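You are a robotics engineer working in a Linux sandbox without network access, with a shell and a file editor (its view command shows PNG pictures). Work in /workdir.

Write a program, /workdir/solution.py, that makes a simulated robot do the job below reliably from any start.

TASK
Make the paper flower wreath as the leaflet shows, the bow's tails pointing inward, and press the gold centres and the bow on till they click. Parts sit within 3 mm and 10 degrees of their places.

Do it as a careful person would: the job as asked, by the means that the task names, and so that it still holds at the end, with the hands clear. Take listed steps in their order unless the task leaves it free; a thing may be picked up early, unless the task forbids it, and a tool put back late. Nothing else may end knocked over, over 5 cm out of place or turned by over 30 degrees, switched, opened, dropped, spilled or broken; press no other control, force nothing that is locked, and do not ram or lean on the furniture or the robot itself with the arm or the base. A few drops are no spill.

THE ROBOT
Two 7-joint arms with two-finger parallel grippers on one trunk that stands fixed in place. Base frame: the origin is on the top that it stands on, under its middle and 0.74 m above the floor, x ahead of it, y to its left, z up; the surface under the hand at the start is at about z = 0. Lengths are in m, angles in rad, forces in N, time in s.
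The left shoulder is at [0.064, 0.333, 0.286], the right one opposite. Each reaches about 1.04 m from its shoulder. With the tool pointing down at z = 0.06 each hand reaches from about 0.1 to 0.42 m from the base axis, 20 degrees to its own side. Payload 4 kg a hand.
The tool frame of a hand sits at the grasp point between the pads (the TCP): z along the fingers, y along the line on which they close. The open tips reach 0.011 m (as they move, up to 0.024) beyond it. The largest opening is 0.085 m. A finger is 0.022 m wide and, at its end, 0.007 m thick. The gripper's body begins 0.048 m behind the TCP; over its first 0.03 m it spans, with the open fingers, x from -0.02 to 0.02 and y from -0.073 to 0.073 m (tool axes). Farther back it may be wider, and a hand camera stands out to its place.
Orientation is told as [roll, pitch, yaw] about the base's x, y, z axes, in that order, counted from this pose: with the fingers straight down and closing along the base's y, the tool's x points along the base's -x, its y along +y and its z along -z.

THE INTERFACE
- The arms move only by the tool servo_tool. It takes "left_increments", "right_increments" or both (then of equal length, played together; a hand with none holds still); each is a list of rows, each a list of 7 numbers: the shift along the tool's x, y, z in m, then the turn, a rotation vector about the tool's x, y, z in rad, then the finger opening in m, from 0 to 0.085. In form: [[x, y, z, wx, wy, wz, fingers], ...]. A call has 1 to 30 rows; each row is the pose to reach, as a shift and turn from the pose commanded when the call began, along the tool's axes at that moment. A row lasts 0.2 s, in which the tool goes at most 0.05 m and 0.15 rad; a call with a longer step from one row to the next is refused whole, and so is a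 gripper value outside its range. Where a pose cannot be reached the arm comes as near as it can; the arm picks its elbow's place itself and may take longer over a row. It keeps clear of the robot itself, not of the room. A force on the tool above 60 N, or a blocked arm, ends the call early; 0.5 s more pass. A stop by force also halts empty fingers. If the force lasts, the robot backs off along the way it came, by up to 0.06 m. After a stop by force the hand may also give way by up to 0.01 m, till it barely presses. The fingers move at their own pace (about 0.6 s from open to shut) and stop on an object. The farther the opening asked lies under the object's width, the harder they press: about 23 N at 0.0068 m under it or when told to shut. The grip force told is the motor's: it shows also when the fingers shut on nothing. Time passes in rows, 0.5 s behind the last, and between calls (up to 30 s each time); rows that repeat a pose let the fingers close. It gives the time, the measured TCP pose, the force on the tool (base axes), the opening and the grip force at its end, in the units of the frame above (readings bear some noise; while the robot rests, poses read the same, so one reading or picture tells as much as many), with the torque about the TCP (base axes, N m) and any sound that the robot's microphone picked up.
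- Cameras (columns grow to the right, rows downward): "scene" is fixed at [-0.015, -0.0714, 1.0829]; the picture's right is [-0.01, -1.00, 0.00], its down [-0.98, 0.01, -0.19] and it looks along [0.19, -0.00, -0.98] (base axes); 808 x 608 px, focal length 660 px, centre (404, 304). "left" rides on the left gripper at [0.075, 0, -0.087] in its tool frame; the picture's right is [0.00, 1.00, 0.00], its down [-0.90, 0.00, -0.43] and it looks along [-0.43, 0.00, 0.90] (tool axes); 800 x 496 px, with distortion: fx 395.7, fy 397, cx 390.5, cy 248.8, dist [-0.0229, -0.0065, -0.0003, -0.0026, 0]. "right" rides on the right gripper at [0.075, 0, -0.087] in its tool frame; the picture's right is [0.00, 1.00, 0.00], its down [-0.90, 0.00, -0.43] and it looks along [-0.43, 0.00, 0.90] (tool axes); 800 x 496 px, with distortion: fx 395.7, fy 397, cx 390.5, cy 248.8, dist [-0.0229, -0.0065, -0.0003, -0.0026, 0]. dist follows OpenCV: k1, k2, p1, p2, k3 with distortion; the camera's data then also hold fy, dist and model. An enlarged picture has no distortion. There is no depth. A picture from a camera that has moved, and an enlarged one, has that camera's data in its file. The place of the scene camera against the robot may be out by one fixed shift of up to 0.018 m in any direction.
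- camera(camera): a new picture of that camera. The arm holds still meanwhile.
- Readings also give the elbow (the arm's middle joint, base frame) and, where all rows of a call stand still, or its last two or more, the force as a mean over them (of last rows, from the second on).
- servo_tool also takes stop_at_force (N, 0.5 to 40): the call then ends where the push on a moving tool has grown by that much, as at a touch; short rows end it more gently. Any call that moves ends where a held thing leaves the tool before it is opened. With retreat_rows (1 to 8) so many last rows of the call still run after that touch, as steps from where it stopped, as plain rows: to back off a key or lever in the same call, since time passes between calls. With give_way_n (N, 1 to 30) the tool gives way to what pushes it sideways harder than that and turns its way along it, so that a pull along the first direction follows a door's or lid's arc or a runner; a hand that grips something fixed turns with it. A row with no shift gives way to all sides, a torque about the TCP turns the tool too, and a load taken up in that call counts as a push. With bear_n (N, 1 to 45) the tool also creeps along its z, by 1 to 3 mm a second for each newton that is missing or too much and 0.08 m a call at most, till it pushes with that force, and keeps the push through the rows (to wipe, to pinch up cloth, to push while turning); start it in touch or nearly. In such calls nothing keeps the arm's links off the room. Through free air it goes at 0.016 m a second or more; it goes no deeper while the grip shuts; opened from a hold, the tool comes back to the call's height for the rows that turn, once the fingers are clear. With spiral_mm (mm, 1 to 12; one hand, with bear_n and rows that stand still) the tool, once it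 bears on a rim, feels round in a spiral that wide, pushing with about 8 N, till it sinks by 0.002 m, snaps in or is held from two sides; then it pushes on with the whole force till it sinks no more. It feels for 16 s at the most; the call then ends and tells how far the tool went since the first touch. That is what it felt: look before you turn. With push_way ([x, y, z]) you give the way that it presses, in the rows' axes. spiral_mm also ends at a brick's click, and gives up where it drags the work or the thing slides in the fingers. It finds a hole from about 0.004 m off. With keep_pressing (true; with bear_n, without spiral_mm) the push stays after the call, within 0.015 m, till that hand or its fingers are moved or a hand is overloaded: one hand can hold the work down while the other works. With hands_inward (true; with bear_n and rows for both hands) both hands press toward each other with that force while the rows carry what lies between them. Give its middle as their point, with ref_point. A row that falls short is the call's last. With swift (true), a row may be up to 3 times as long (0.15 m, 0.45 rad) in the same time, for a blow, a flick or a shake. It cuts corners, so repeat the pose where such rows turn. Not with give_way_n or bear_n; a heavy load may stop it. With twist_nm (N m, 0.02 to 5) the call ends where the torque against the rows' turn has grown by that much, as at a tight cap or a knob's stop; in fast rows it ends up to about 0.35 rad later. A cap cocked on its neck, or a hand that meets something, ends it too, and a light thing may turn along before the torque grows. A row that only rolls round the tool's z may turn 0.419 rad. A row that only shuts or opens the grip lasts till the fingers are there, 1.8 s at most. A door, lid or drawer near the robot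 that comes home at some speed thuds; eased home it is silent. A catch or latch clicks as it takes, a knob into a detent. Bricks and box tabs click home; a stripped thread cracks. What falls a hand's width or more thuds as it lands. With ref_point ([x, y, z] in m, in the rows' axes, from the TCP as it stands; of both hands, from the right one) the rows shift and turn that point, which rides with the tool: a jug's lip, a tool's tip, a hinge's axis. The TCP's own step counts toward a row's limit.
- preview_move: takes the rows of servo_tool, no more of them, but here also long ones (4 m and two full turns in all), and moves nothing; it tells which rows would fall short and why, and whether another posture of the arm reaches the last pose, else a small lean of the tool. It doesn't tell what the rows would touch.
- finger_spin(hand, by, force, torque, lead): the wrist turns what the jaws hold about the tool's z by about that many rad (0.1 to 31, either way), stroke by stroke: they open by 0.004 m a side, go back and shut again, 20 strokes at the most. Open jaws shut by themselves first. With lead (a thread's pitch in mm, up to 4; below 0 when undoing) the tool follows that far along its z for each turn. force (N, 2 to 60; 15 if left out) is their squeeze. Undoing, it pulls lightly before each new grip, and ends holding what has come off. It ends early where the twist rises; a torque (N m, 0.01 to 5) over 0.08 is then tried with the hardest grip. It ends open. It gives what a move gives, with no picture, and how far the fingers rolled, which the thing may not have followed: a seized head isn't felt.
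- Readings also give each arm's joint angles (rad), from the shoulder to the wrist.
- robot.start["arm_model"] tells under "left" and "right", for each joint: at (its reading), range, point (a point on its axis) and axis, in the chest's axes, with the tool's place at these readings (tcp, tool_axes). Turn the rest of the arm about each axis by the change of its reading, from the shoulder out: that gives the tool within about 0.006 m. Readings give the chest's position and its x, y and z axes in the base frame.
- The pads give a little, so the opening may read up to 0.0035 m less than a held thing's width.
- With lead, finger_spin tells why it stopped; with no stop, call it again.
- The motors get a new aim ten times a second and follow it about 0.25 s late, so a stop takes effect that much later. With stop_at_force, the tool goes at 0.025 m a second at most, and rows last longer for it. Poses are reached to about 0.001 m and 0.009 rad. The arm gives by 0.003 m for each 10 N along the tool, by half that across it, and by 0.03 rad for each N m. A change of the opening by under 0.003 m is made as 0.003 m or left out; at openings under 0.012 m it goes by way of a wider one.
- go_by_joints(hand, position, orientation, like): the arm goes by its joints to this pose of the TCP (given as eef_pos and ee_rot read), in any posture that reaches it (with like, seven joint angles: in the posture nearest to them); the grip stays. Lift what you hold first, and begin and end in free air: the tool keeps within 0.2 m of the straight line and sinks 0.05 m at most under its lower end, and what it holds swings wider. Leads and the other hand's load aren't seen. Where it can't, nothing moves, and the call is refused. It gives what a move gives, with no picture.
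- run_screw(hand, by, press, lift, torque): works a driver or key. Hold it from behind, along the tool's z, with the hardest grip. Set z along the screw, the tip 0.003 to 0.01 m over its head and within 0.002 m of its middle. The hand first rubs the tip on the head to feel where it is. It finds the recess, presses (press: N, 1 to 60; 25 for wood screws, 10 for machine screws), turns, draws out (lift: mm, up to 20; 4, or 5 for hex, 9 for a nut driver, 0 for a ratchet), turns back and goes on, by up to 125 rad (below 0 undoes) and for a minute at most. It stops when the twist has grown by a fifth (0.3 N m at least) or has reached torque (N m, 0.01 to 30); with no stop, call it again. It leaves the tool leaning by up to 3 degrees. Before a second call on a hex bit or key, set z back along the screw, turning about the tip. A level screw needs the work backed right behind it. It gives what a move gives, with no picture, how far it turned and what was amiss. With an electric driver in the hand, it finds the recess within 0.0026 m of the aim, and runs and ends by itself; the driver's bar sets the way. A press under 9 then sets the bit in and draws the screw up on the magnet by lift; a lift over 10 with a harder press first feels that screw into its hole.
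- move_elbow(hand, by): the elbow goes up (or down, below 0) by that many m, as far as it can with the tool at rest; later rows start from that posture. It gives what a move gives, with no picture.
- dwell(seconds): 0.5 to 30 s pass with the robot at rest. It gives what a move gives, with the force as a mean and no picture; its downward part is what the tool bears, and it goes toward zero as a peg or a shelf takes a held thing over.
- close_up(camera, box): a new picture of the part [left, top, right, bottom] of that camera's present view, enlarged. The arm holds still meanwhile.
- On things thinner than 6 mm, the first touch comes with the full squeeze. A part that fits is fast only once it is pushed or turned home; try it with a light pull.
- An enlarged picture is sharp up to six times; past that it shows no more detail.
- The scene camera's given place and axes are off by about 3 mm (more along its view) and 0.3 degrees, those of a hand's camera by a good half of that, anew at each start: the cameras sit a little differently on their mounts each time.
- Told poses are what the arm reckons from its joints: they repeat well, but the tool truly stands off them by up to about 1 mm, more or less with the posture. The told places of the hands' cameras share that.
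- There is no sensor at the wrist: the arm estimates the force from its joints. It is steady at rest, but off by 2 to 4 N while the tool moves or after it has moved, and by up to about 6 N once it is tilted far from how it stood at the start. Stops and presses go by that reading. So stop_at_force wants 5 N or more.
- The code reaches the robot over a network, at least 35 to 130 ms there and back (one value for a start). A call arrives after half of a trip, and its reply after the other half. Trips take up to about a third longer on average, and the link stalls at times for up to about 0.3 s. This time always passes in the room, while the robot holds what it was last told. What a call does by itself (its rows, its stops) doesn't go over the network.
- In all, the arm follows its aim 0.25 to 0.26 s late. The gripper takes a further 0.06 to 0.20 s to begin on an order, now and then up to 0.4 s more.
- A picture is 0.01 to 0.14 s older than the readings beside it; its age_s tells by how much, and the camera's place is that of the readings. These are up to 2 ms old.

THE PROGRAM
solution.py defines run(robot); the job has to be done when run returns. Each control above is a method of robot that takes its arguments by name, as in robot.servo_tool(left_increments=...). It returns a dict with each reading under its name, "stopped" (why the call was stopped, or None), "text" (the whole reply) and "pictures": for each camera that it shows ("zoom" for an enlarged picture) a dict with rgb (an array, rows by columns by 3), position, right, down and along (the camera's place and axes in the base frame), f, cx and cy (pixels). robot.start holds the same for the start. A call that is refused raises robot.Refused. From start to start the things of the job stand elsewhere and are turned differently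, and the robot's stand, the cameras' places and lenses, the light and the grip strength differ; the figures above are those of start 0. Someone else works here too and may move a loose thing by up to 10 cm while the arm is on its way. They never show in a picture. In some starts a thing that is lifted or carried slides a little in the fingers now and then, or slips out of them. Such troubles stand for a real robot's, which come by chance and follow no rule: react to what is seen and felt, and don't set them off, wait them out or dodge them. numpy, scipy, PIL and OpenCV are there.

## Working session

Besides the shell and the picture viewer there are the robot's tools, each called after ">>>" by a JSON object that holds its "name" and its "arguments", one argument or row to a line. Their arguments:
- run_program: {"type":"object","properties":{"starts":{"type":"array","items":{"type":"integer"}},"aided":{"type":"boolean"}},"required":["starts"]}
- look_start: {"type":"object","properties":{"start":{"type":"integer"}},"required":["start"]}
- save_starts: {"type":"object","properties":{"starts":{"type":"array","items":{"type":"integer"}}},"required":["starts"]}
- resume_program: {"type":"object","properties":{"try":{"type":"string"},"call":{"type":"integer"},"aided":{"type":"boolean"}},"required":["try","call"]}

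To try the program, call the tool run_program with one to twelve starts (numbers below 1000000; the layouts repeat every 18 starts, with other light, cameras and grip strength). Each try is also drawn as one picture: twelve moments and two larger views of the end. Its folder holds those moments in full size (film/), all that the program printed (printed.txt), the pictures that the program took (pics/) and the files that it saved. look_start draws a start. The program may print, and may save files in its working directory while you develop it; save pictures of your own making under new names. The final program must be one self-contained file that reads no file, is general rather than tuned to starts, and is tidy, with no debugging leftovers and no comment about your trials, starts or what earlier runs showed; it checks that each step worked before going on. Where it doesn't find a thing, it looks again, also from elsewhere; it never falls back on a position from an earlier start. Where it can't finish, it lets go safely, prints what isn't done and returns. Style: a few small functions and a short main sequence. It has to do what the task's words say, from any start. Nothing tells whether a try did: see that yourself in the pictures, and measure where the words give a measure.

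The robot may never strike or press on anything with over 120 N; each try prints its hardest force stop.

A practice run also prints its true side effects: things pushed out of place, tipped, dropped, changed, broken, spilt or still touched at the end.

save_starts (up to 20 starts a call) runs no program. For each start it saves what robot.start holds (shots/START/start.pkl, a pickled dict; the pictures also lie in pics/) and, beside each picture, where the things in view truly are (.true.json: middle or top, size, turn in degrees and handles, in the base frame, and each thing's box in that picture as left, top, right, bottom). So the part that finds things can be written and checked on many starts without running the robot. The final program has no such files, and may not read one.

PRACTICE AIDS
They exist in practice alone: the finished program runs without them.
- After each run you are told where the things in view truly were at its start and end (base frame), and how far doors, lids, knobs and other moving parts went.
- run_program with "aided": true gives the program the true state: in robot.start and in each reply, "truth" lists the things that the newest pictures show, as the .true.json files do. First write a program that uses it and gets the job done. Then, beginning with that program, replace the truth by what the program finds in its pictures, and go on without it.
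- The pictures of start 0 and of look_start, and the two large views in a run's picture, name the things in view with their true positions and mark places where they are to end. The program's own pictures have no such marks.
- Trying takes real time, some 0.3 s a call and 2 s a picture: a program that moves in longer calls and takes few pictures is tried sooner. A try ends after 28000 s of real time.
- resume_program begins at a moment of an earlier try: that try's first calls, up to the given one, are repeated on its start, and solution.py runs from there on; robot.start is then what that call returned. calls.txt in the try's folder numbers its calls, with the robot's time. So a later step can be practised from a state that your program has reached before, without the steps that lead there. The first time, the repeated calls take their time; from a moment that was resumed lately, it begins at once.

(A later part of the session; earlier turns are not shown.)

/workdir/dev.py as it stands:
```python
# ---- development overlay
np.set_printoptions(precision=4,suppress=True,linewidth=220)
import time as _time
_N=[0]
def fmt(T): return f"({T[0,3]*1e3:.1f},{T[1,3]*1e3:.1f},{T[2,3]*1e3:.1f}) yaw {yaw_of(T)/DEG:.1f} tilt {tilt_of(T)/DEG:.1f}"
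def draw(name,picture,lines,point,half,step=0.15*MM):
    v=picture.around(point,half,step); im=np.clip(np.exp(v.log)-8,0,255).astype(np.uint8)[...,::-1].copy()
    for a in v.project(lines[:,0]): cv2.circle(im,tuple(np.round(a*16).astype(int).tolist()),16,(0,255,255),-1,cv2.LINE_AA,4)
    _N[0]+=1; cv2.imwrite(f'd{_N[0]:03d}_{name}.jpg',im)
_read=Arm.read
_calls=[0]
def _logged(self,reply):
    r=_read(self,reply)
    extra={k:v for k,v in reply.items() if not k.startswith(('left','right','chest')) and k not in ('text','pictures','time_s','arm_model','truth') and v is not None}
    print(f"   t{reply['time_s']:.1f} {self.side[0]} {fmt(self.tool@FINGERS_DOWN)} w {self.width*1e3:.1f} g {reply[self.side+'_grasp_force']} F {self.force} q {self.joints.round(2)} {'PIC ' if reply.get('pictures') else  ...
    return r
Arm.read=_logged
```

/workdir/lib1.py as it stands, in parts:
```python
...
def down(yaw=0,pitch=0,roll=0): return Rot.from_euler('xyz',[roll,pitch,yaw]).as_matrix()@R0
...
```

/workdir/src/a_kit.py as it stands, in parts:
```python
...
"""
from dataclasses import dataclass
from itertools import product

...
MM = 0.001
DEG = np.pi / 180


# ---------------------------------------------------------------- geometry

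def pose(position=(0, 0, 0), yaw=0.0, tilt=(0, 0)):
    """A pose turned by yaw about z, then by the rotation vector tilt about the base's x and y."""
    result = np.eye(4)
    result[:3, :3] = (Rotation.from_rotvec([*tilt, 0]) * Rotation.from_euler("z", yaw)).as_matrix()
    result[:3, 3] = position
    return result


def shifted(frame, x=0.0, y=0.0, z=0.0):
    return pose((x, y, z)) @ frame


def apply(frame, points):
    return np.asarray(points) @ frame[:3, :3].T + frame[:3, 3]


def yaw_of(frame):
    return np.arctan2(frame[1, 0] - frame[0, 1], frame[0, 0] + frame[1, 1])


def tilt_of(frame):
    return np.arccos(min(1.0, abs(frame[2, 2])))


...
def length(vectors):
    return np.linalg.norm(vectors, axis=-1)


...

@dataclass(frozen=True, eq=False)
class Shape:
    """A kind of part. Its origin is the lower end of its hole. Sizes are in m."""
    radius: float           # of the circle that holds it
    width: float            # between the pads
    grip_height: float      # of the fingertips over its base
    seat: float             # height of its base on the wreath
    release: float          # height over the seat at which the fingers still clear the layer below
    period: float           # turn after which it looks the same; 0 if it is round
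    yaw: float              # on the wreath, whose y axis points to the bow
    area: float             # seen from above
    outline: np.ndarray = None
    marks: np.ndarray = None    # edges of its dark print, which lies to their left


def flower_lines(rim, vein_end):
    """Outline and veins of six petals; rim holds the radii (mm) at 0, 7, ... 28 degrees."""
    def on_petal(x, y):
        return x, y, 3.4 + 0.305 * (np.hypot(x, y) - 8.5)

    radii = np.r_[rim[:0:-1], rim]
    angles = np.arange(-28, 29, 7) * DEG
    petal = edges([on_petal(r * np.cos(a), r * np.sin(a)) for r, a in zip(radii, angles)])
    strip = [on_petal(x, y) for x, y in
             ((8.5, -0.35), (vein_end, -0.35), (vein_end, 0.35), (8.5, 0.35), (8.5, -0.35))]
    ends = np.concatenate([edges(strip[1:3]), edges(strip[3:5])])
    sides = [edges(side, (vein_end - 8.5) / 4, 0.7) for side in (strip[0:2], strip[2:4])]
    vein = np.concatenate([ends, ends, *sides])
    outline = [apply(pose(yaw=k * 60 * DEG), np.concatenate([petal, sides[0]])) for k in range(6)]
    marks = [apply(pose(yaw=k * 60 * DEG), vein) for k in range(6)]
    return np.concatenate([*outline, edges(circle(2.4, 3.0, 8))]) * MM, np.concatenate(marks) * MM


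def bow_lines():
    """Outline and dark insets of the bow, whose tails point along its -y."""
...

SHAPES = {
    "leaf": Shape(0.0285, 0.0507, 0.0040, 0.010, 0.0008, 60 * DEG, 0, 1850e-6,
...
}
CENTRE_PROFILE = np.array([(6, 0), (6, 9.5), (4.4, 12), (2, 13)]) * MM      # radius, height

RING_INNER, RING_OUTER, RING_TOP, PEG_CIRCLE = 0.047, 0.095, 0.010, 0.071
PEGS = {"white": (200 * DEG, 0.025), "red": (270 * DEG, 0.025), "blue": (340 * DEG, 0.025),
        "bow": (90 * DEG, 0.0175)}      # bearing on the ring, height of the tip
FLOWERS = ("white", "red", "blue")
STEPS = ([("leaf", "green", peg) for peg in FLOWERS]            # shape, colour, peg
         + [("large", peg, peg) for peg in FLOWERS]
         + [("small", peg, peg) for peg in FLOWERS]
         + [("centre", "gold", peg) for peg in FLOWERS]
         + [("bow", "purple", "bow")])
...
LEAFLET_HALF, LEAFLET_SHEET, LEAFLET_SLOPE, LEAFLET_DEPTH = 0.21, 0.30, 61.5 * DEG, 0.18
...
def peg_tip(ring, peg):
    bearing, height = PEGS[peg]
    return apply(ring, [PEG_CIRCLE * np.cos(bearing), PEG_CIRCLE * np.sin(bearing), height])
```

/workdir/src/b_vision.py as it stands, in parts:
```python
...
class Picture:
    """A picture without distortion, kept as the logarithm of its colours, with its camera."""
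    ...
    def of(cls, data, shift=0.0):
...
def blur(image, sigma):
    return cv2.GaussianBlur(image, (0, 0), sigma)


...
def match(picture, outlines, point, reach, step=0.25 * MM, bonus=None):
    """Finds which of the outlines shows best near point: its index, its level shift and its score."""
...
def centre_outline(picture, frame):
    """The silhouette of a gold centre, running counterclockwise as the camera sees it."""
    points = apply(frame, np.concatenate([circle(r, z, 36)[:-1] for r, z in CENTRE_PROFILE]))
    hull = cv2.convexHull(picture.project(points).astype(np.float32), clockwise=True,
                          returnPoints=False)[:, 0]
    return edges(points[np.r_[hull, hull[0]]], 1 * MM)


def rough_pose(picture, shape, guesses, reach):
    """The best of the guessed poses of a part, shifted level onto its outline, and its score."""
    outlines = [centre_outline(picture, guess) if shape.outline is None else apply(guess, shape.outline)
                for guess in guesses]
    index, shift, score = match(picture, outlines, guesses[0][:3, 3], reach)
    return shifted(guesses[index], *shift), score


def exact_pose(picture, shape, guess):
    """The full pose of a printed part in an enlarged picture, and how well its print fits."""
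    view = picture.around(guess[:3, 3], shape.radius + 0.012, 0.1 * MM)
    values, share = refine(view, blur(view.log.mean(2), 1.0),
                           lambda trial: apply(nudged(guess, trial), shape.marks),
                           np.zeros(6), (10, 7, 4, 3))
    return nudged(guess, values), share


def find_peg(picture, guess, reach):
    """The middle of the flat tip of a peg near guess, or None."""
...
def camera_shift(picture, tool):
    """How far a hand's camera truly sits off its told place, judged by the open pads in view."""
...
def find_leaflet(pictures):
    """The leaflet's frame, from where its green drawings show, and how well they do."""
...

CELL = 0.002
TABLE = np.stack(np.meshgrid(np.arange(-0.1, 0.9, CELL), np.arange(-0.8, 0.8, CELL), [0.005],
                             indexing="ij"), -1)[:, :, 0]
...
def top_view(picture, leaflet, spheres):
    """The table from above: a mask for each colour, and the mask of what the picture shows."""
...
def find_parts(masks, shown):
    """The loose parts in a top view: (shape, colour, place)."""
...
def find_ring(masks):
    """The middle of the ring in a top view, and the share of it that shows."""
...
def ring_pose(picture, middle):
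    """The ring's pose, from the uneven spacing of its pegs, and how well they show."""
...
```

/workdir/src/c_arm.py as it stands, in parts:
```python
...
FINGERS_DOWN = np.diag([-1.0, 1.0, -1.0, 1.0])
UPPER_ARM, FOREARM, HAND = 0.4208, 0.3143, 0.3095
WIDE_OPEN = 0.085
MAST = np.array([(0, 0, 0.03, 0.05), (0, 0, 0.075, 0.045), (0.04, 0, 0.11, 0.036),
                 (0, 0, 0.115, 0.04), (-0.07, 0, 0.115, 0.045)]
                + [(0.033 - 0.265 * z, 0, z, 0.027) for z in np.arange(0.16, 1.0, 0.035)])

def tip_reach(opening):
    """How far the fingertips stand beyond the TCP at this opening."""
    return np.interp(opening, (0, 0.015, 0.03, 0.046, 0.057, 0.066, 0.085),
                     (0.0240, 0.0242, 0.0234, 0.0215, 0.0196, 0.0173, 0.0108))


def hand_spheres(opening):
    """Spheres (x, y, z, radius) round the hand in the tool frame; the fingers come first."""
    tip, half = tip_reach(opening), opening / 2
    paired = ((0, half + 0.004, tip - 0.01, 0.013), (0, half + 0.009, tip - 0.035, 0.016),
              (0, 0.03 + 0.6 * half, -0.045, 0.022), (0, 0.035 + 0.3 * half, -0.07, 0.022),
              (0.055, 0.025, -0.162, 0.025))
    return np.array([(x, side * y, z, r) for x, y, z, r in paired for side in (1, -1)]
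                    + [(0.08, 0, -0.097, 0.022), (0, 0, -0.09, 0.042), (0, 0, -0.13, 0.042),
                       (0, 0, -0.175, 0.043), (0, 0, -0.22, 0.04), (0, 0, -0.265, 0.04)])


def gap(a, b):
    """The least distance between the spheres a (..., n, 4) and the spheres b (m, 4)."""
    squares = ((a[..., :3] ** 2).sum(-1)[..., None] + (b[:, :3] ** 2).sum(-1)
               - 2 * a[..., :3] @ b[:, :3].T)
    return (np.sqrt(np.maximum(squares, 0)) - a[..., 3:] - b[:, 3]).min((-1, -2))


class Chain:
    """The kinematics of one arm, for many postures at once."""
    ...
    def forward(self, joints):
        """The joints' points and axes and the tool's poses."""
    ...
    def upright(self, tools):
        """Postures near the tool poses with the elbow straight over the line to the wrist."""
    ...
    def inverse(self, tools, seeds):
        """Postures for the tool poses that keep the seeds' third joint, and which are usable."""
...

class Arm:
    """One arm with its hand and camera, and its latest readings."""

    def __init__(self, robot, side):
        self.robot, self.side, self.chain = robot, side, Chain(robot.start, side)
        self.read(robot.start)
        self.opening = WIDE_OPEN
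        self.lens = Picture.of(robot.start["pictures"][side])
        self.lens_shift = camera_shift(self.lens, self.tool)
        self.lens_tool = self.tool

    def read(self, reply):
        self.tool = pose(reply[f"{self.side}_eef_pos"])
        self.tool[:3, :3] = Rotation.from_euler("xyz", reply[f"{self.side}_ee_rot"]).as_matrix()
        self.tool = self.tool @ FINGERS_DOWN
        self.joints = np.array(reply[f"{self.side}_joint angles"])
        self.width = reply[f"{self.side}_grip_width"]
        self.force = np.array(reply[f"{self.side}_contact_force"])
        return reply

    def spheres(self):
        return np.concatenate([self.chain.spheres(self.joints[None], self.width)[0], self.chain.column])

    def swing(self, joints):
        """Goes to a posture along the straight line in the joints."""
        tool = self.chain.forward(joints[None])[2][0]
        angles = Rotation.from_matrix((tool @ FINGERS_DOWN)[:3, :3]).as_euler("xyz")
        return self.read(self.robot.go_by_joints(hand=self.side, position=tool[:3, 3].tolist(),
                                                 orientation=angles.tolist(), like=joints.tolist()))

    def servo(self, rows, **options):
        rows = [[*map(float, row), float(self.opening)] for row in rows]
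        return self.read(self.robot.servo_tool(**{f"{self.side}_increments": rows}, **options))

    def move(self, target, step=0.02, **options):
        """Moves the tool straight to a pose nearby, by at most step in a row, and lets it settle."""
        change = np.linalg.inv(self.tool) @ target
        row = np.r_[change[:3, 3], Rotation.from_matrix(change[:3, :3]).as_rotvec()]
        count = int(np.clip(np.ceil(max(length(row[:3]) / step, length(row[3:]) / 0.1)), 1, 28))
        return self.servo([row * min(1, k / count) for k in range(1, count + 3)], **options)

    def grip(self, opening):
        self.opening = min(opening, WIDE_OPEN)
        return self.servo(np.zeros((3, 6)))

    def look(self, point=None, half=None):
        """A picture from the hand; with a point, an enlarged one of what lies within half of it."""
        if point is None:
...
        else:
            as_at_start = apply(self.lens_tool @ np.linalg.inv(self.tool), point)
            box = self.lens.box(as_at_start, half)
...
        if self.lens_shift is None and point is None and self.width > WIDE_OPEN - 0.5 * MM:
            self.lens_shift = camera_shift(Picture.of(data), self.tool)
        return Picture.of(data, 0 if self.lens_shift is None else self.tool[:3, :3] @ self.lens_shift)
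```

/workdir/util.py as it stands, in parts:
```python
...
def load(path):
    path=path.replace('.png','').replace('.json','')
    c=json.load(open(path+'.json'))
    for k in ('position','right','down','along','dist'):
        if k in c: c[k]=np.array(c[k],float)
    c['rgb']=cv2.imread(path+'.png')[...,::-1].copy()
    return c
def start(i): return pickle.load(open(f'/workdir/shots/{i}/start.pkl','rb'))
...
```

View /workdir/v/a.png

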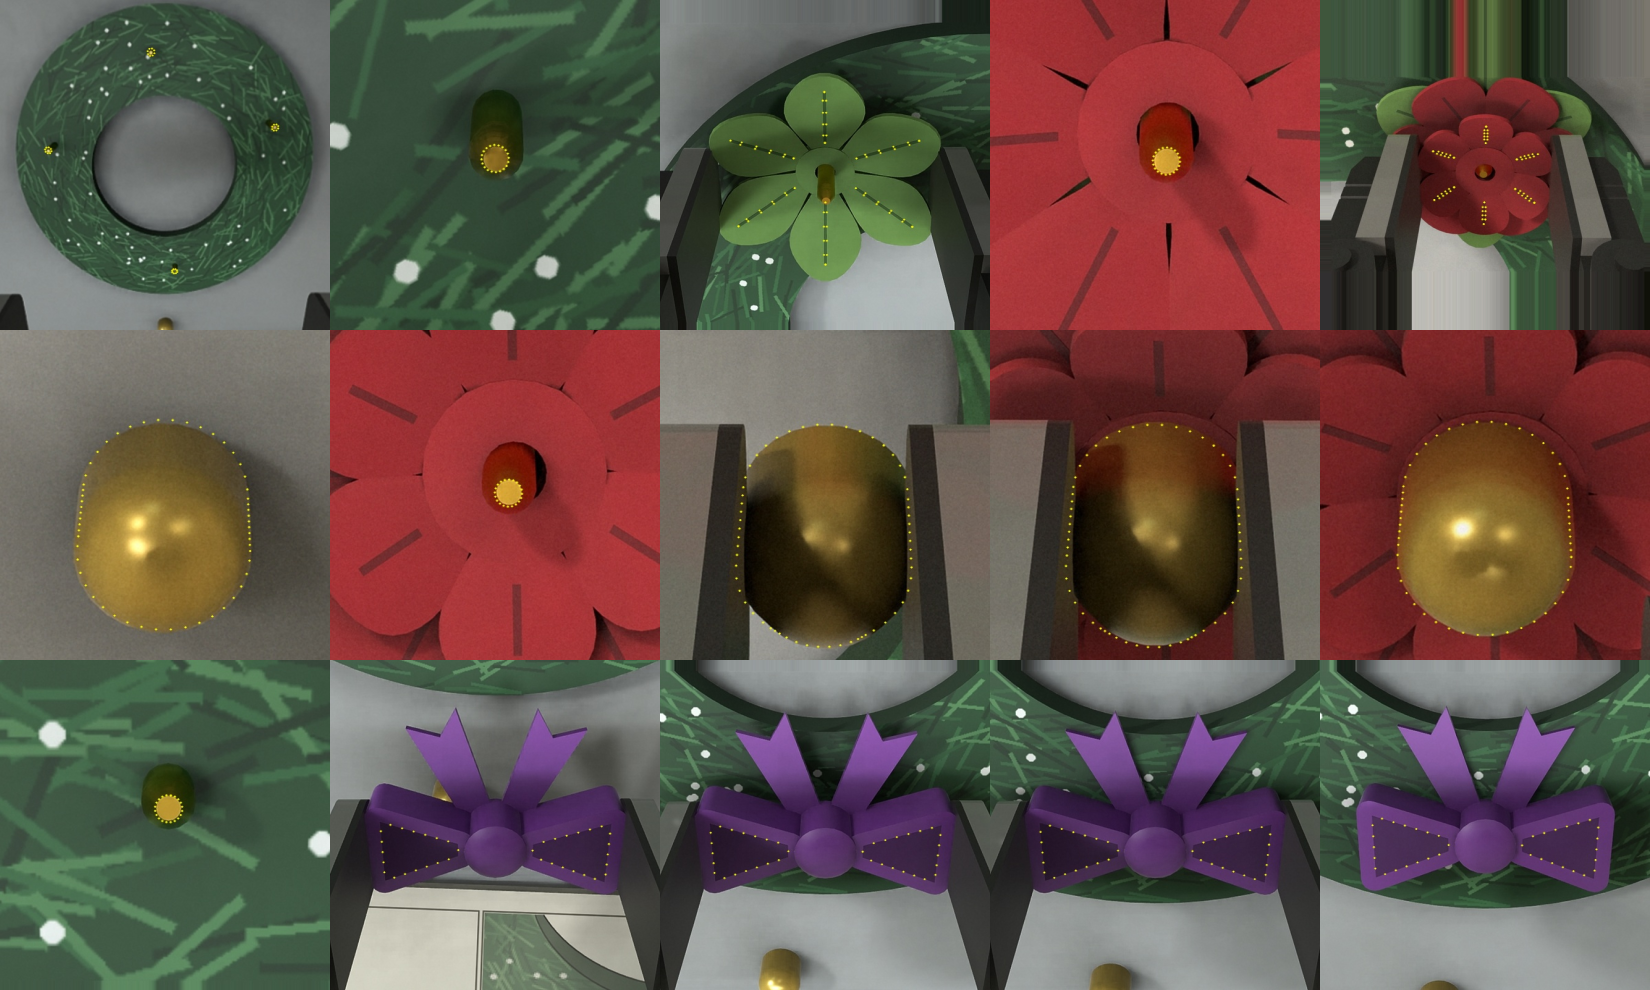

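```bash
cd /workdir && python - <<'E'
p='src/a_kit.py'
s=open(p).read()
i=s.index('@dataclass(frozen=True, eq=False)\nclass Shape'); j=s.index('def flower_lines')
s=s[:i]+'''@dataclass(frozen=True, eq=False)
class Grip:
    """A way to take a part between the pads."""
    yaws: range             # of the hand against the part, in degrees
    width: float
    height: float           # of the fingertips over the part's base
    mounts: bool = True     # whether it holds the part well enough to put it on a peg


@dataclass(frozen=True, eq=False)
class Shape:
    """A kind of part. Its origin is the lower end of its hole."""
    radius: float           # of the circle that holds it
    area: float             # seen from above
    grips: tuple
    seat: float             # height of its base on the wreath
    yaw: float              # on the wreath, whose y axis points to the bow
    period: float           # turn after which it looks the same
    floor: float            # height that the fingertips keep to clear the layer below
    clicks: bool
    outline: np.ndarray = None
    marks: np.ndarray = None    # edges of its dark print, which lies to their left


'''+s[j:]
i=s.index('SHAPES = {'); j=s.index('CENTRE_PROFILE =')
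s=s[:i]+'''def flower_grips(flats, tips, height):
    return Grip(range(0, 360, 60), flats, height), Grip(range(30, 360, 60), tips, height, False)


SHAPES = {
    "leaf": Shape(0.0285, 1850e-6, flower_grips(0.0507, 0.057, 0.004), 0.009, 0, 60 * DEG, 0.011,
                  False, *flower_lines([28.3, 27.4, 25.3, 22.7, 18.7], 23.95)),
    "large": Shape(0.024, 1600e-6, flower_grips(0.0452, 0.048, 0.0035), 0.012, 30 * DEG, 60 * DEG, 0.020,
                   False, *flower_lines([23.8, 23.6, 23.2, 21.9, 18.6], 19.94)),
    "small": Shape(0.0166, 770e-6, flower_grips(0.0316, 0.0335, 0.0024), 0.015, 0, 60 * DEG, 0.0215,
                   False, *flower_lines([16.6, 16.5, 16.1, 15.3, 13.0], 13.85)),
    "centre": Shape(0.006, 150e-6, (Grip(range(0, 360, 20), 0.0125, 0.0048),), 0.018, 0, 20 * DEG, 0.021,
                    True),
    "bow": Shape(0.032, 1250e-6, (Grip(range(90, 360, 180), 0.0577, 0.003), Grip(range(0, 360, 180), 0.014, 0.0035)),
                 0.009, 0, 360 * DEG, 0.010, True, *bow_lines()),
}
'''+s[j:]
s=s.replace("0.047, 0.095, 0.010, 0.071","0.047, 0.095, 0.009, 0.071")
s=s.replace('''(200 * DEG, 0.025), "red": (270 * DEG, 0.025), "blue": (340 * DEG, 0.025),
        "bow": (90 * DEG, 0.0175)}''','''(200 * DEG, 0.0245), "red": (270 * DEG, 0.0245), "blue": (340 * DEG, 0.0245),
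        "bow": (90 * DEG, 0.017)}''')
s=s.replace("from dataclasses import dataclass\n","import heapq\nfrom dataclasses import dataclass\n")
s=s.replace('''DEG = np.pi / 180

''','''DEG = np.pi / 180


class Setback(Exception):
    """A step did not work; it may be tried again."""

''',1)
open(p,'w').write(s)

p='src/c_arm.py'
s=open(p).read()
s=s[:s.index('class Arm:')]+'''class Arm:
    """One arm with its hand and camera: its latest readings, its aim and what it holds."""

    def __init__(self, robot, side):
        self.robot, self.side, self.chain = robot, side, Chain(robot.start, side)
        self.load, self.opening, self.heard = None, WIDE_OPEN, ""
        self.read(robot.start)
        self.aim = self.first_tool = self.tool
        self.first_picture = Picture.of(robot.start["pictures"][side])
        self.camera_shift = camera_shift(self.first_picture, self.tool)

    def read(self, reply):
        self.tool = pose(reply[f"{self.side}_eef_pos"])
        self.tool[:3, :3] = Rotation.from_euler("xyz", reply[f"{self.side}_ee_rot"]).as_matrix()
        self.tool = self.tool @ FINGERS_DOWN
        self.joints = np.array(reply[f"{self.side}_joint angles"])
        self.width = reply[f"{self.side}_grip_width"]
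        self.force = np.array(reply[f"{self.side}_contact_force"])
        self.heard += str(reply.get("heard") or "")

    def arrive(self, reply, aim):
        """Takes in the reply to a move; tells whether the move ran to its end."""
        self.read(reply)
        self.aim = self.tool if reply["stopped"] else aim
        if self.load and self.width < self.load.grip.width - 2.5 * MM:
            self.load = None
            raise Setback("the part left the fingers")
        return not reply["stopped"]

    def spheres(self):
        return np.concatenate([self.chain.spheres(self.joints[None], self.width)[0], self.chain.column])

    def swing(self, joints):
        """Goes to a posture along the straight line in the joints."""
        tool = self.chain.forward(joints[None])[2][0]
        angles = Rotation.from_matrix((tool @ FINGERS_DOWN)[:3, :3]).as_euler("xyz")
        reply = self.robot.go_by_joints(hand=self.side, position=tool[:3, 3].tolist(),
                                        orientation=angles.tolist(), like=joints.tolist())
        if not self.arrive(reply, tool):
            raise Setback(f"the {self.side} arm was stopped on its way")

    def move(self, target, step=0.02, **options):
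        """Moves the tool straight to a pose nearby, by at most step in a row, and lets it settle."""
        change = np.linalg.inv(self.aim) @ target
        shift = np.r_[change[:3, 3], Rotation.from_matrix(change[:3, :3]).as_rotvec()]
        count = int(np.clip(np.ceil(max(length(shift[:3]) / step, length(shift[3:]) / 0.1)), 1, 28))
        rows = [[*(shift * min(1, k / count)).tolist(), float(self.opening)] for k in range(1, count + 3)]
        return self.arrive(self.robot.servo_tool(**{f"{self.side}_increments": rows}, **options), target)

    def set_fingers(self, opening):
        if opening != self.opening:
            self.opening = opening
            self.move(self.aim)

    def rise(self):
        if self.tool[2, 3] < HOVER - 2 * MM:
            self.move(at_hover(self.aim), 0.01)

    def look(self, point=None, half=None):
        """A picture from the hand; with a point, an enlarged one of what lies within half of it."""
        if point is None:
            data = self.robot.camera(camera=self.side)["pictures"][self.side]
            if self.camera_shift is None and self.width > WIDE_OPEN - 0.5 * MM:
                self.camera_shift = camera_shift(Picture.of(data), self.tool)
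        else:
            box = self.first_picture.box(apply(self.first_tool @ np.linalg.inv(self.tool), point), half)
            data = self.robot.close_up(camera=self.side, box=box)["pictures"]["zoom"]
        return Picture.of(data, 0 if self.camera_shift is None else self.tool[:3, :3] @ self.camera_shift)


'''
s=s.replace("WIDE_OPEN = 0.085\n","""WIDE_OPEN, PAD_HALF = 0.085, 0.011
CAMERA = np.array([0.075, 0, -0.087])       # in the tool frame
HOVER = 0.075       # height of the TCP at which the fingers clear everything on the table
""")
s=s.replace('''def hand_spheres(''','''def at_hover(tool):
    return shifted(tool, z=HOVER - tool[2, 3])


def hand_spheres(''')
open(p,'w').write(s)
E
cat > src/d_room.py <<'E'
# ---------------------------------------------------------------- moving through the room

@dataclass(eq=False)
class Way:
    """Postures of an arm: the first is reached through free air, the others by short moves."""
    cost: float
    arm: Arm
    joints: np.ndarray
    opening: float
    choice: object


class Room:
    """What the arms have to keep clear of: table, leaflet, walls, mast and each other."""

    def __init__(self, arms, leaflet):
        self.arms, self.leaflet = arms, leaflet
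        self.sides = (np.inf, -np.inf)
        self.refused = []
        for arm in arms:
            self.widen(arm.chain.shoulder)

    def other(self, arm):
        return self.arms[arm is self.arms[0]]

    def widen(self, point):
        """Walls may stand at the sides, so the arms stay near where something is known to be."""
        lateral = apply(np.linalg.inv(self.leaflet), point)[1]
        self.sides = min(self.sides[0], lateral - 0.1), max(self.sides[1], lateral + 0.1)

    def free(self, points):
        """The distance of points from the leaflet and the walls."""
        x, y, z = np.moveaxis(apply(np.linalg.inv(self.leaflet), points), -1, 0)
        off_sheet = np.maximum(z * np.cos(LEAFLET_SLOPE) - x * np.sin(LEAFLET_SLOPE),
                               z - LEAFLET_SHEET * np.sin(LEAFLET_SLOPE))
        leaflet = np.hypot(np.maximum(off_sheet, 0), np.maximum(np.abs(y) - LEAFLET_HALF, 0))
        return np.minimum.reduce([leaflet - 0.01, LEAFLET_DEPTH - x, y - self.sides[0], self.sides[1] - y])

    def clearance(self, arm, joints, opening, travelling=False, avoid=NO_SPHERES):
        spheres = arm.chain.spheres(joints, opening)
        heights = spheres[..., 2] - spheres[..., 3]
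        other = self.other(arm).chain
        fixed = np.concatenate([MAST, other.column, [(*other.shoulder, 0.065)], avoid])
        return np.minimum.reduce([
            (self.free(spheres[..., :3]) - spheres[..., 3]).min(1),
            gap(spheres, fixed) - 0.008,
            gap(spheres[:, :HAND_SPHERES], arm.chain.column) - 0.008,
            3 * (heights.min(1) - 0.038) if travelling else 3 * (heights[:, 4:].min(1) - 0.015)])

    def ways(self, arm, opening, options):
        """The options (cost, tool poses, choice) that the arm can follow, with their full cost."""
        costs, runs, choices = zip(*options)
        tools = np.reshape(runs, (-1, 4, 4))
        seeds, shape, ways = arm.chain.upright(tools), np.shape(runs)[:2], []
        for swivel in (0, -0.6, 0.6):
            seeds[:, 2] = swivel
            joints, usable = arm.chain.inverse(tools, seeds)
            clear = np.where(usable, self.clearance(arm, joints, opening), 0).reshape(shape).min(1)
            joints = joints.reshape(*shape, 7)
            cost = (np.array(costs) + 40 * np.maximum(0.04 - clear, 0) + abs(swivel)
                    + 0.2 * np.abs(joints[:, 0] - arm.joints).max(1)
                    + np.maximum(0.8 - joints[:, :, 3].min(1), 0))
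            for refused in self.refused:
                cost += 3 * (np.abs(joints[:, 0] - refused).max(1) < 0.3)
            good = (clear > 0) & (np.ptp(joints, axis=1).max(1) < 1)
            ways += [Way(cost[k], arm, joints[k], opening, choices[k]) for k in np.flatnonzero(good)]
        return ways

    def stops(self, arm, rolls):
        """Free postures with the fingers down and the wrist at one of the rolls."""
        tools = np.array([pose([*arm.chain.shoulder[:2] + radius * np.array([np.cos(a), np.sin(a)]), z], a)
                          @ FINGERS_DOWN for radius, z in ((0.28, 0.11), (0.4, 0.11), (0.52, 0.11), (0.25, 0.24), (0.24, 0.4))
                          for a in np.arange(-100, 101, 20) * DEG])
        joints = arm.chain.upright(tools)
        joints = np.concatenate([np.c_[joints[:, :6], np.full(len(joints), roll)] for roll in rolls])
        return joints[self.clearance(arm, joints, arm.opening, True) > 0.015]

    def route(self, arm, goal, avoid=NO_SPHERES):
        """The shortest chain of postures to goal with clear straight lines between them, or None."""
        nodes = np.vstack([arm.joints, goal, self.stops(arm, (arm.joints[6], goal[6]))])
        at_nodes = np.minimum(self.clearance(arm, nodes, arm.opening, True, avoid), 0.02) - 0.004
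        at_nodes[2:] = np.maximum(at_nodes[2:], 0.01)
        steps = length((nodes[:, None] - nodes) * (1, 1, 1, 1, 0.5, 0.5, 0.3))
        queue, reached = [(0, 0, [0])], set()
        for _ in range(3000):
            if not queue:
                break
            _, cost, path = heapq.heappop(queue)
            if path[-1] in reached:
                continue
            line = postures_along(nodes[path[-2:]])
            if self.clearance(arm, line, arm.opening, True, avoid).min() < at_nodes[path[-2:]].min():
                continue
            if path[-1] == 1:
                return nodes[path]
            reached.add(path[-1])
            for k in set(range(len(nodes))) - reached:
                total = cost + steps[path[-1], k] + 0.2
                heapq.heappush(queue, (total + 1.5 * steps[k, 1], total, path + [k]))
        return None

    def follow(self, arm, path):
        try:
            for a, b in zip(path[:-1], path[1:]):
                for joints in np.linspace(a, b, 2 + int(np.abs(b - a)[:6].max() / 1.1))[1:]:
                    arm.swing(joints)
        except arm.robot.Refused as refusal:
            self.refused.append(path[-1])
            raise Setback(f"the {arm.side} arm refused a move: {refusal}") from refusal

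    def make_way(self, arm, swept):
        """Moves the arm aside if it is near the spheres swept; tells whether it is then clear."""
        postures = np.vstack([arm.joints, self.stops(arm, (arm.joints[6], 1.6, -1.6))])
        gaps = np.minimum(gap(arm.chain.spheres(postures, arm.opening), swept), 0.15)
        enough = max(0.015, min(0.05, 0.85 * gaps.max()))
        if gaps[0] > enough:
            return True
        costs = np.abs(postures - arm.joints).max(1) - 25 * gaps
        for k in [k for k in np.argsort(costs) if gaps[k] > enough][:5]:
            path = self.route(arm, postures[k], self.other(arm).spheres() + (0, 0, 0, 0.02))
            if path is not None:
                self.follow(arm, path)
                return True
        return False

    def go(self, ways):
        """Takes an arm to the beginning of the best way that can be reached, and gives that way."""
        for way in sorted(ways, key=lambda way: way.cost)[:8]:
            arm = way.arm
            if not arm.load:
                arm.set_fingers(way.opening)
            path = self.route(arm, way.joints[0])
            if path is None:
                continue
            swept = arm.chain.spheres(np.vstack([postures_along(path, 0.12), way.joints]), way.opening)
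            if self.make_way(self.other(arm), swept.reshape(-1, 4)):
                self.follow(arm, path)
                return way
        raise Setback("no arm can get there")


def postures_along(path, step=0.04):
    lines = [np.linspace(a, b, 2 + int(np.abs((b - a) * (1, 1, 1, 1, 1, 1, 0.3)).max() / step))
             for a, b in zip(path[:-1], path[1:])]
    return np.vstack([path[:1], *lines])


E
python - <<'E'
p='/workdir/src/c_arm.py'
s=open(p).read()
s=s.replace('''

def tip_reach(''','''NO_SPHERES, HAND_SPHERES = np.zeros((0, 4)), 16


def tip_reach(''',1)
open(p,'w').write(s)
E
sed -n 1,20p src/c_arm.py
```

```text
# ---------------------------------------------------------------- the robot's body

FINGERS_DOWN = np.diag([-1.0, 1.0, -1.0, 1.0])
UPPER_ARM, FOREARM, HAND = 0.4208, 0.3143, 0.3095
WIDE_OPEN, PAD_HALF = 0.085, 0.011
CAMERA = np.array([0.075, 0, -0.087])       # in the tool frame
HOVER = 0.075       # height of the TCP at which the fingers clear everything on the table
MAST = np.array([(0, 0, 0.03, 0.05), (0, 0, 0.075, 0.045), (0.04, 0, 0.11, 0.036),
                 (0, 0, 0.115, 0.04), (-0.07, 0, 0.115, 0.045)]
                + [(0.033 - 0.265 * z, 0, z, 0.027) for z in np.arange(0.16, 1.0, 0.035)])
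NO_SPHERES, HAND_SPHERES = np.zeros((0, 4)), 16


def tip_reach(opening):
    """How far the fingertips stand beyond the TCP at this opening."""
    return np.interp(opening, (0, 0.015, 0.03, 0.046, 0.057, 0.066, 0.085),
                     (0.0240, 0.0242, 0.0234, 0.0215, 0.0196, 0.0173, 0.0108))


def at_hover(tool):
```

```bash
cd /workdir && cat > src/e_table.py <<'E'
# ---------------------------------------------------------------- what lies on the table

@dataclass(eq=False)
class Part:
    kind: str
    colour: str
    frame: np.ndarray

    @property
    def shape(self):
        return SHAPES[self.kind]

    @property
    def place(self):
        return self.frame[:3, 3]


@dataclass(eq=False)
class Load:
    part: Part
    grip: Grip
    hold: np.ndarray        # the part's pose in the tool frame


def gauge(arm, shape, guess, reach=0.006, turn=15 * DEG):
    """The pose of a part near guess, from an enlarged picture of the hand's camera, or None."""
    picture = arm.look(guess[:3, 3] + (0, 0, 0.005), shape.radius + reach + 0.002)
    frame, score = rough_pose(picture, shape, guess, reach, turn)
    if shape.marks is None:
        return frame if score > 0.55 else None
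    frame, share = exact_pose(picture, shape, frame)
    return frame if share > 0.75 else None


class Table:
    """Where the ring and the loose parts were last seen, and how to look for them."""

    def __init__(self, robot, room):
        self.robot, self.room = robot, room
        self.parts, self.ring = [], None
        self.seen = np.zeros(TABLE.shape[:2], bool)
        self.scene_shift = np.zeros(3)

    def survey(self, picture):
        spheres = np.concatenate([MAST, *(arm.spheres() for arm in self.room.arms)])
        return top_view(picture, self.room.leaflet, spheres)

    def scene(self):
        return Picture.of(self.robot.camera(camera="scene")["pictures"]["scene"], self.scene_shift)

    def note(self, picture):
        """Enters the loose parts that a picture shows; gives the cells that it shows well."""
        masks, shown = self.survey(picture)
        masks["green"] &= np.abs(length(TABLE[..., :2] - self.ring[:2, 3]) - PEG_CIRCLE) > 0.029
        for kind, colour, place in find_parts(masks, shown):
            if (length(place - self.ring[:3, 3]) > REGION
                    or min(length((place - peg_tip(self.ring, peg))[:2]) for peg in FLOWERS) < 0.02):
                continue
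            near = [part for part in self.parts if length((part.place - place)[:2]) < 0.018]
            same = [part for part in near if (part.kind, part.colour) == (kind, colour)]
            part = same[0] if same else Part(kind, colour, pose(place))
            if length((part.place - place)[:2]) > 0.008:
                part.frame = pose(place, yaw_of(part.frame))
            self.parts = [other for other in self.parts if other not in near] + [part]
        self.seen |= shown
        return cv2.erode(shown.astype(np.uint8), np.ones((25, 25))) > 0

    def view(self, point, arms):
        """Takes one of the arms to where its camera overlooks a point, and gives that arm."""
        options = [(2 * abs(lean) + 10 * abs(back - 0.235),
                    [pose(point, yaw) @ pose(tilt=(0, lean)) @ FINGERS_DOWN @ pose((0, 0, -back))], None)
                   for yaw, lean, back in product(np.arange(0, 360, 30) * DEG, (0, -0.35, 0.35), (0.235, 0.17))]
        return self.room.go([way for arm in arms for way in self.room.ways(arm, arm.opening, options)]).arm

    def explore(self, middle, arms, inspect):
        """Overlooks the table piece by piece, from middle outward, and yields after each picture."""
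        weight = np.exp(-(length(TABLE - middle) / 0.3) ** 2) * (self.room.free(TABLE) > 0)
        for _ in range(16):
            gain = cv2.blur(weight, (75, 75)) * (weight > 0)
            point = TABLE[np.unravel_index(gain.argmax(), gain.shape)]
            weight = weight * (length(TABLE - point) > 0.05)
            try:
                arm = self.view(point, arms)
            except Setback:
                weight = weight * (length(TABLE - point) > 0.12)
                continue
            weight = weight * ~inspect(arm.look())
            yield

    def locate_ring(self, arms):
        """Measures the ring from above, after looking where it roughly is."""
        best = [(0.0, np.array([0.3, 0, 0]) if self.ring is None else self.ring[:3, 3])]

        def inspect(picture):
            masks, shown = self.survey(picture)
            best.append(find_ring(masks)[::-1])
            return shown

        inspect(self.scene())
        from_scene = best[-1]
        search = self.explore(best[0][1], arms, inspect)
        for _ in range(20):
            share, middle = best[-1] if len(best) > 2 or best[-1][0] > 0.3 else (1, best[0][1])
            if share > 0.3:
                arm = self.view(middle, arms)
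                picture = arm.look()
                inspect(picture)
                share, middle = best[-1]
                ring, score = ring_pose(arm.look(middle, 0.11), middle) if share > 0.3 else (None, 0)
                if score > 0.5:
                    self.ring = ring
                    if from_scene[0] > 0.55 and length(ring[:3, 3] - from_scene[1]) < 0.04:
                        self.scene_shift += ring[:3, 3] - from_scene[1]
                    self.note(picture)
                    return
            if next(search, True):
                break
        raise Setback("the ring is not to be seen")

    def find(self, kind, colour, near):
        """The loose part of this kind that lies closest to near; searches if none is known."""
        def known():
            parts = [part for part in self.parts if (part.kind, part.colour) == (kind, colour)]
            return min(parts, key=lambda part: length(part.place - near), default=None)

        if not known():
            self.note(self.scene())
        search = self.explore(near, self.room.arms, self.note)
        while not known():
            if next(search, True):
                raise Setback("it is nowhere to be seen")
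        return known()

    def measure(self, arm, part):
        """Looks at a part from just above; forgets it if it isn't there."""
        picture = arm.look()
        self.note(picture)
        frame, _ = rough_pose(picture, part.shape, part.frame, 0.012, part.shape.period / 2, 0.5 * MM)
        frame = gauge(arm, part.shape, frame, 0.003, 3 * DEG) if part in self.parts else None
        if frame is None:
            self.parts = [other for other in self.parts if other is not part]
            raise Setback("it is not where it was seen")
        part.frame = frame if tilt_of(frame) > 4 * DEG else pose(frame[:3, 3], yaw_of(frame))

    def space(self, points, apart_from=None):
        """The level distance of points from the ring and the loose parts."""
        distance = np.abs(length(points[..., :2] - self.ring[:2, 3]) - PEG_CIRCLE) - (RING_OUTER - PEG_CIRCLE)
        for part in self.parts:
            if part is not apart_from:
                distance = np.minimum(distance, length((points - part.place)[..., :2]) - part.shape.radius)
        return distance


E
cat > src/f_job.py <<'E'
# ---------------------------------------------------------------- handling a part

PLAY = 0.010        # by which the fingers stand wider than a part that they are about to take


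def grasp_pose(grip, yaw, lean=0.0):
    """The tool's pose in the part's frame; a leaning hand takes it near the pads' lower corners."""
    edge = np.clip(0.02 * lean, -0.006, 0.006)
    height = max(grip.height, 0.0016 + (PAD_HALF - abs(edge)) * abs(np.sin(lean)))
    return (pose((0, 0, height), yaw) @ pose(tilt=(0, lean)) @ FINGERS_DOWN
            @ pose((edge, 0, -tip_reach(grip.width))))


def mounting_ways(table, arm, shape, grip, hold, peg):
    """Ways to the peg for a part so held: beside it, where the camera sees it; over it; down."""
    options = []
    for yaw in yaw_of(table.ring) + shape.yaw + np.arange(0, 2 * np.pi - 0.01, shape.period):
        seated = pose((*peg_tip(table.ring, peg)[:2], shape.seat), yaw) @ np.linalg.inv(hold)
        options.append((0, [at_hover(seated @ pose((-0.045, 0, 0))), at_hover(seated), seated], yaw))
    return table.room.ways(arm, grip.width + PLAY, options)


def grasping_ways(table, arm, part, peg):
    """Ways to take a part; those that can go on to its peg are much preferred."""
    ways = []
    for rank, grip in enumerate(part.shape.grips):
        pads = np.array([(x, side * (grip.width + PLAY + 0.01) / 2, tip_reach(grip.width))
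                         for x in (-0.006, 0.006) for side in (1, -1)])
        options, onward = [], {}
        for yaw in np.array(grip.yaws) * DEG:
            key = round(np.cos(yaw * 2 * np.pi / part.shape.period), 3), round(np.sin(yaw * 2 * np.pi / part.shape.period), 3)
            if grip.mounts and key not in onward:
                hold = np.linalg.inv(grasp_pose(grip, yaw))
                onward[key] = [way.cost for way in mounting_ways(table, arm, part.shape, grip, hold, peg)]
            for lean in LEANS if not grip.mounts or part.shape.clicks else LEANS[:1]:
                grasp = grasp_pose(grip, yaw, lean)
                tool = part.frame @ grasp
                direct = bool(lean == 0 and onward.get(key))
                crowding = np.clip(0.014 - table.space(apply(tool, pads), part).min(), 0, 0.014)
                cost = 0.5 * rank + 300 * crowding + 4 * abs(lean) + (min(*onward[key], 3) / 2 if direct else 4)
                options.append((cost, [at_hover(tool), tool], (grip, grasp, direct)))
        ways += table.room.ways(arm, grip.width + PLAY, options)
    return ways


LEANS = np.array([0, 6, -6, 12, -12, 18, -18, 24, -24, 30, -30]) * DEG


def approach(table, part, peg):
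    """Takes a hand over a part, again and again till the part lies as it was planned for."""
    table.room.widen(part.place)
    for _ in range(4):
        way = table.room.go([way for arm in table.room.arms for way in grasping_ways(table, arm, part, peg)])
        planned = part.frame
        table.measure(way.arm, part)
        change = np.linalg.inv(planned) @ part.frame
        if length(change[:3, 3]) < 0.005 and max(abs(yaw_of(change)), tilt_of(change)) < 6 * DEG:
            return way.arm, *way.choice
    raise Setback("it does not stay in its place")


def pick_up(table, arm, part, grip, grasp):
    tool = part.frame @ grasp
    arm.move(shifted(tool, z=0.02))
    if not arm.move(tool, 0.003, stop_at_force=8):
        raise Setback("the fingers met something")
    arm.set_fingers(grip.width - (0.008 if part.shape.clicks else 0.0035))
    if abs(arm.width - grip.width) > 0.0025:
        arm.set_fingers(grip.width + PLAY)
        raise Setback("the fingers did not close on it")
    table.parts.remove(part)
    arm.load = Load(part, grip, np.linalg.inv(arm.tool) @ part.frame)
    arm.rise()


def regauge(arm):
    """Measures how the part sits in the fingers now; gives how far it has slid."""
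    frame = gauge(arm, arm.load.part.shape, arm.tool @ arm.load.hold)
    if frame is None:
        raise Setback("it sits askew in the fingers")
    before, arm.load.hold = arm.load.hold, np.linalg.inv(arm.tool) @ frame
    return length(before[:3, 3] - arm.load.hold[:3, 3])


def let_go(arm):
    width, arm.load = arm.load.grip.width, None
    arm.set_fingers(width + 0.008)
    arm.rise()


def set_down(table, arm, peg):
    """Lays the held part on a free spot from which it can well be taken to its peg."""
    part, grip, hold = arm.load.part, arm.load.grip, arm.load.hold
    spots = TABLE[::10, ::10][table.seen[::10, ::10]] * (1, 1, 0)
    space = np.minimum(table.space(spots), table.room.free(spots) - 0.03) - part.shape.radius
    first = part.shape.grips[0]
    upright = np.linalg.inv(grasp_pose(first, first.yaws[0] * DEG))
    takers = [taker for taker in table.room.arms if mounting_ways(table, taker, part.shape, first, upright, peg)]
    awkward = np.min([np.maximum(np.abs(length((spots - taker.chain.shoulder)[:, :2]) - 0.45) - 0.13, 0)
                      for taker in takers or table.room.arms], axis=0)
    costs = (40 * awkward + 40 * np.maximum(0.05 - space, 0) + 40 * np.maximum(0.2 - length(spots), 0)
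             + 3 * length(spots - arm.tool[:3, 3]) + 1000 * (space < 0.015))
    options = []
    for k, yaw in product(np.argsort(costs)[:60], np.arange(0, 360, 30) * DEG):
        tool = pose(spots[k], yaw) @ np.linalg.inv(hold)
        options.append((costs[k], [at_hover(tool), tool], pose(spots[k], yaw)))
    part.frame = table.room.go(table.room.ways(arm, grip.width + PLAY, options)).choice
    tool = part.frame @ np.linalg.inv(hold)
    arm.move(shifted(tool, z=0.015))
    arm.move(tool, 0.002, stop_at_force=6)
    table.parts.append(part)
    let_go(arm)


def sight_peg(table, arm, peg):
    """Carries the part beside its peg and measures that; gives its tip and the part's yaw on it."""
    load = arm.load
    for _ in range(3):
        yaw = table.room.go(mounting_ways(table, arm, load.part.shape, load.grip, load.hold, peg)).choice
        expected = peg_tip(table.ring, peg)
        tip = find_peg(arm.look(expected, 0.012), expected, 0.006)
        if tip is not None:
            table.ring = shifted(table.ring, *(tip - expected))
            return tip, yaw
        table.locate_ring([arm])
    raise Setback("its peg is not to be seen")


def thread(arm, tip, yaw):
    """Lowers the held part over the peg; tells whether the peg went into its hole."""
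    shape = arm.load.part.shape

    def tool_at(height):
        return pose((*tip[:2], height), yaw) @ np.linalg.inv(arm.load.hold)

    arm.move(at_hover(tool_at(0)))
    arm.move(tool_at(tip[2] + 0.005), 0.008)
    regauge(arm)
    arm.move(tool_at(tip[2] + 0.0015), 0.002)
    tips = apply(tool_at(0), (0, 0, tip_reach(arm.width)))[2]
    lowest = min(max(shape.seat + (0.002 if shape.clicks else 0.001), shape.floor - tips), tip[2] - 0.004)
    arm.move(tool_at(lowest), 0.001, stop_at_force=8)
    regauge(arm)
    frame = arm.tool @ arm.load.hold
    return frame[2, 3] < tip[2] - 0.0025 and length(frame[:2, 3] - tip[:2]) < 0.003


def press(arm):
    """Pushes straight down, harder step by step; tells whether it clicked."""
    start, arm.heard = arm.aim, ""
    for depth in np.arange(0.002, 0.03, 0.002):
        arm.move(shifted(start, z=-depth), 0.001)
        if "snap" in arm.heard or arm.force[2] > 35:
            break
    arm.move(shifted(arm.aim, z=arm.tool[2, 3] - arm.aim[2, 3]), 0.004)
    return "snap" in arm.heard


def put_on(table, arm, peg):
    part = arm.load.part
    for _ in range(3):
        tip, yaw = sight_peg(table, arm, peg)
        regauge(arm)
        if thread(arm, tip, yaw) and (not part.shape.clicks or press(arm)):
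            break
        arm.rise()
    else:
        raise Setback("it does not go on its peg")
    let_go(arm)
    wanted = pose((*tip[:2], part.shape.seat), yaw)
    frame = gauge(arm, part.shape, wanted)
    if not part.shape.clicks:
        if frame is None:
            raise Setback("it is not on its peg")
        error = np.linalg.inv(wanted) @ frame
        if length(error[:3, 3]) > 0.003 or max(abs(yaw_of(error)), tilt_of(error)) > 8 * DEG:
            part.frame = frame
            table.parts.append(part)
            raise Setback("it sits badly on its peg")


def free_hands(table, peg):
    """Lifts the hands off the work and lays down what they hold."""
    for arm in table.room.arms:
        arm.rise()
        if arm.load:
            set_down(table, arm, peg)


def mount(table, kind, colour, peg):
    """Gets one part onto its peg, by way of a better spot if need be; tells whether it is on."""
    near = peg_tip(table.ring, peg)
    for _ in range(10):
        try:
            free_hands(table, peg)
            part = table.find(kind, colour, near)
            near = part.place
            arm, grip, grasp, direct = approach(table, part, peg)
            pick_up(table, arm, part, grip, grasp)
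            if direct:
                put_on(table, arm, peg)
                return True
            set_down(table, arm, peg)
            near = part.place
        except Setback as reason:
            print(f"{colour} {kind}: {reason}")
    return False


def run(robot):
    arms = [Arm(robot, "left"), Arm(robot, "right")]
    scene = Picture.of(robot.start["pictures"]["scene"])
    leaflet, _ = find_leaflet([scene, *(arm.first_picture for arm in arms)])
    table = Table(robot, Room(arms, leaflet))
    table.locate_ring(arms)
    table.note(table.scene())
    for k, step in enumerate(STEPS):
        if not mount(table, *step):
            print("Not done:", STEPS[k:])
            return
    print("The wreath is done.")
E
python - <<'E'
p='/workdir/src/b_vision.py'
s=open(p).read()
i=s.index('def rough_pose'); j=s.index('def exact_pose')
s=s[:i]+'''def rough_pose(picture, shape, guess, reach, turn, step=0.25 * MM):
    """The guessed pose of a part, shifted level and turned onto its outline, and its score."""
    if shape.outline is None:
        guesses, outlines = [guess], [centre_outline(picture, guess)]
    else:
        guesses = [guess @ pose(yaw=angle) for angle in np.arange(-turn, turn + DEG, 3 * DEG)]
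        outlines = [apply(frame, shape.outline) for frame in guesses]
    index, shift, score = match(picture, outlines, guess[:3, 3], reach, step)
    return shifted(guesses[index], *shift), score


'''+s[j:]
s=s.replace("CELL = 0.002\n","CELL, REGION = 0.002, 0.6       # the top view's grid; how far from the ring parts may lie\n")
open(p,'w').write(s)
p='/workdir/src/c_arm.py'
s=open(p).read()
s=s.replace('''        return np.concatenate([self.chain.spheres(self.joints[None], self.width)[0], self.chain.column])
''','''        held = [(*(self.tool @ self.load.hold)[:3, 3], self.load.part.shape.radius + 0.008)] if self.load else NO_SPHERES
        return np.concatenate([self.chain.spheres(self.joints[None], self.width)[0], self.chain.column, held])
''')
open(p,'w').write(s)
E
cat > build.sh <<'E'
#!/bin/bash
# build.sh [dev]
cd /workdir
cat src/a_kit.py src/b_vision.py src/c_arm.py src/d_room.py src/e_table.py src/f_job.py > core.py
if [ "$1" = dev ]; then cat core.py dev.py $2 > solution.py; else cp core.py solution.py; fi
python -c "import solution"
E
chmod +x build.sh; ./build.sh; wc -l core.py
```

```text
1181 core.py
```

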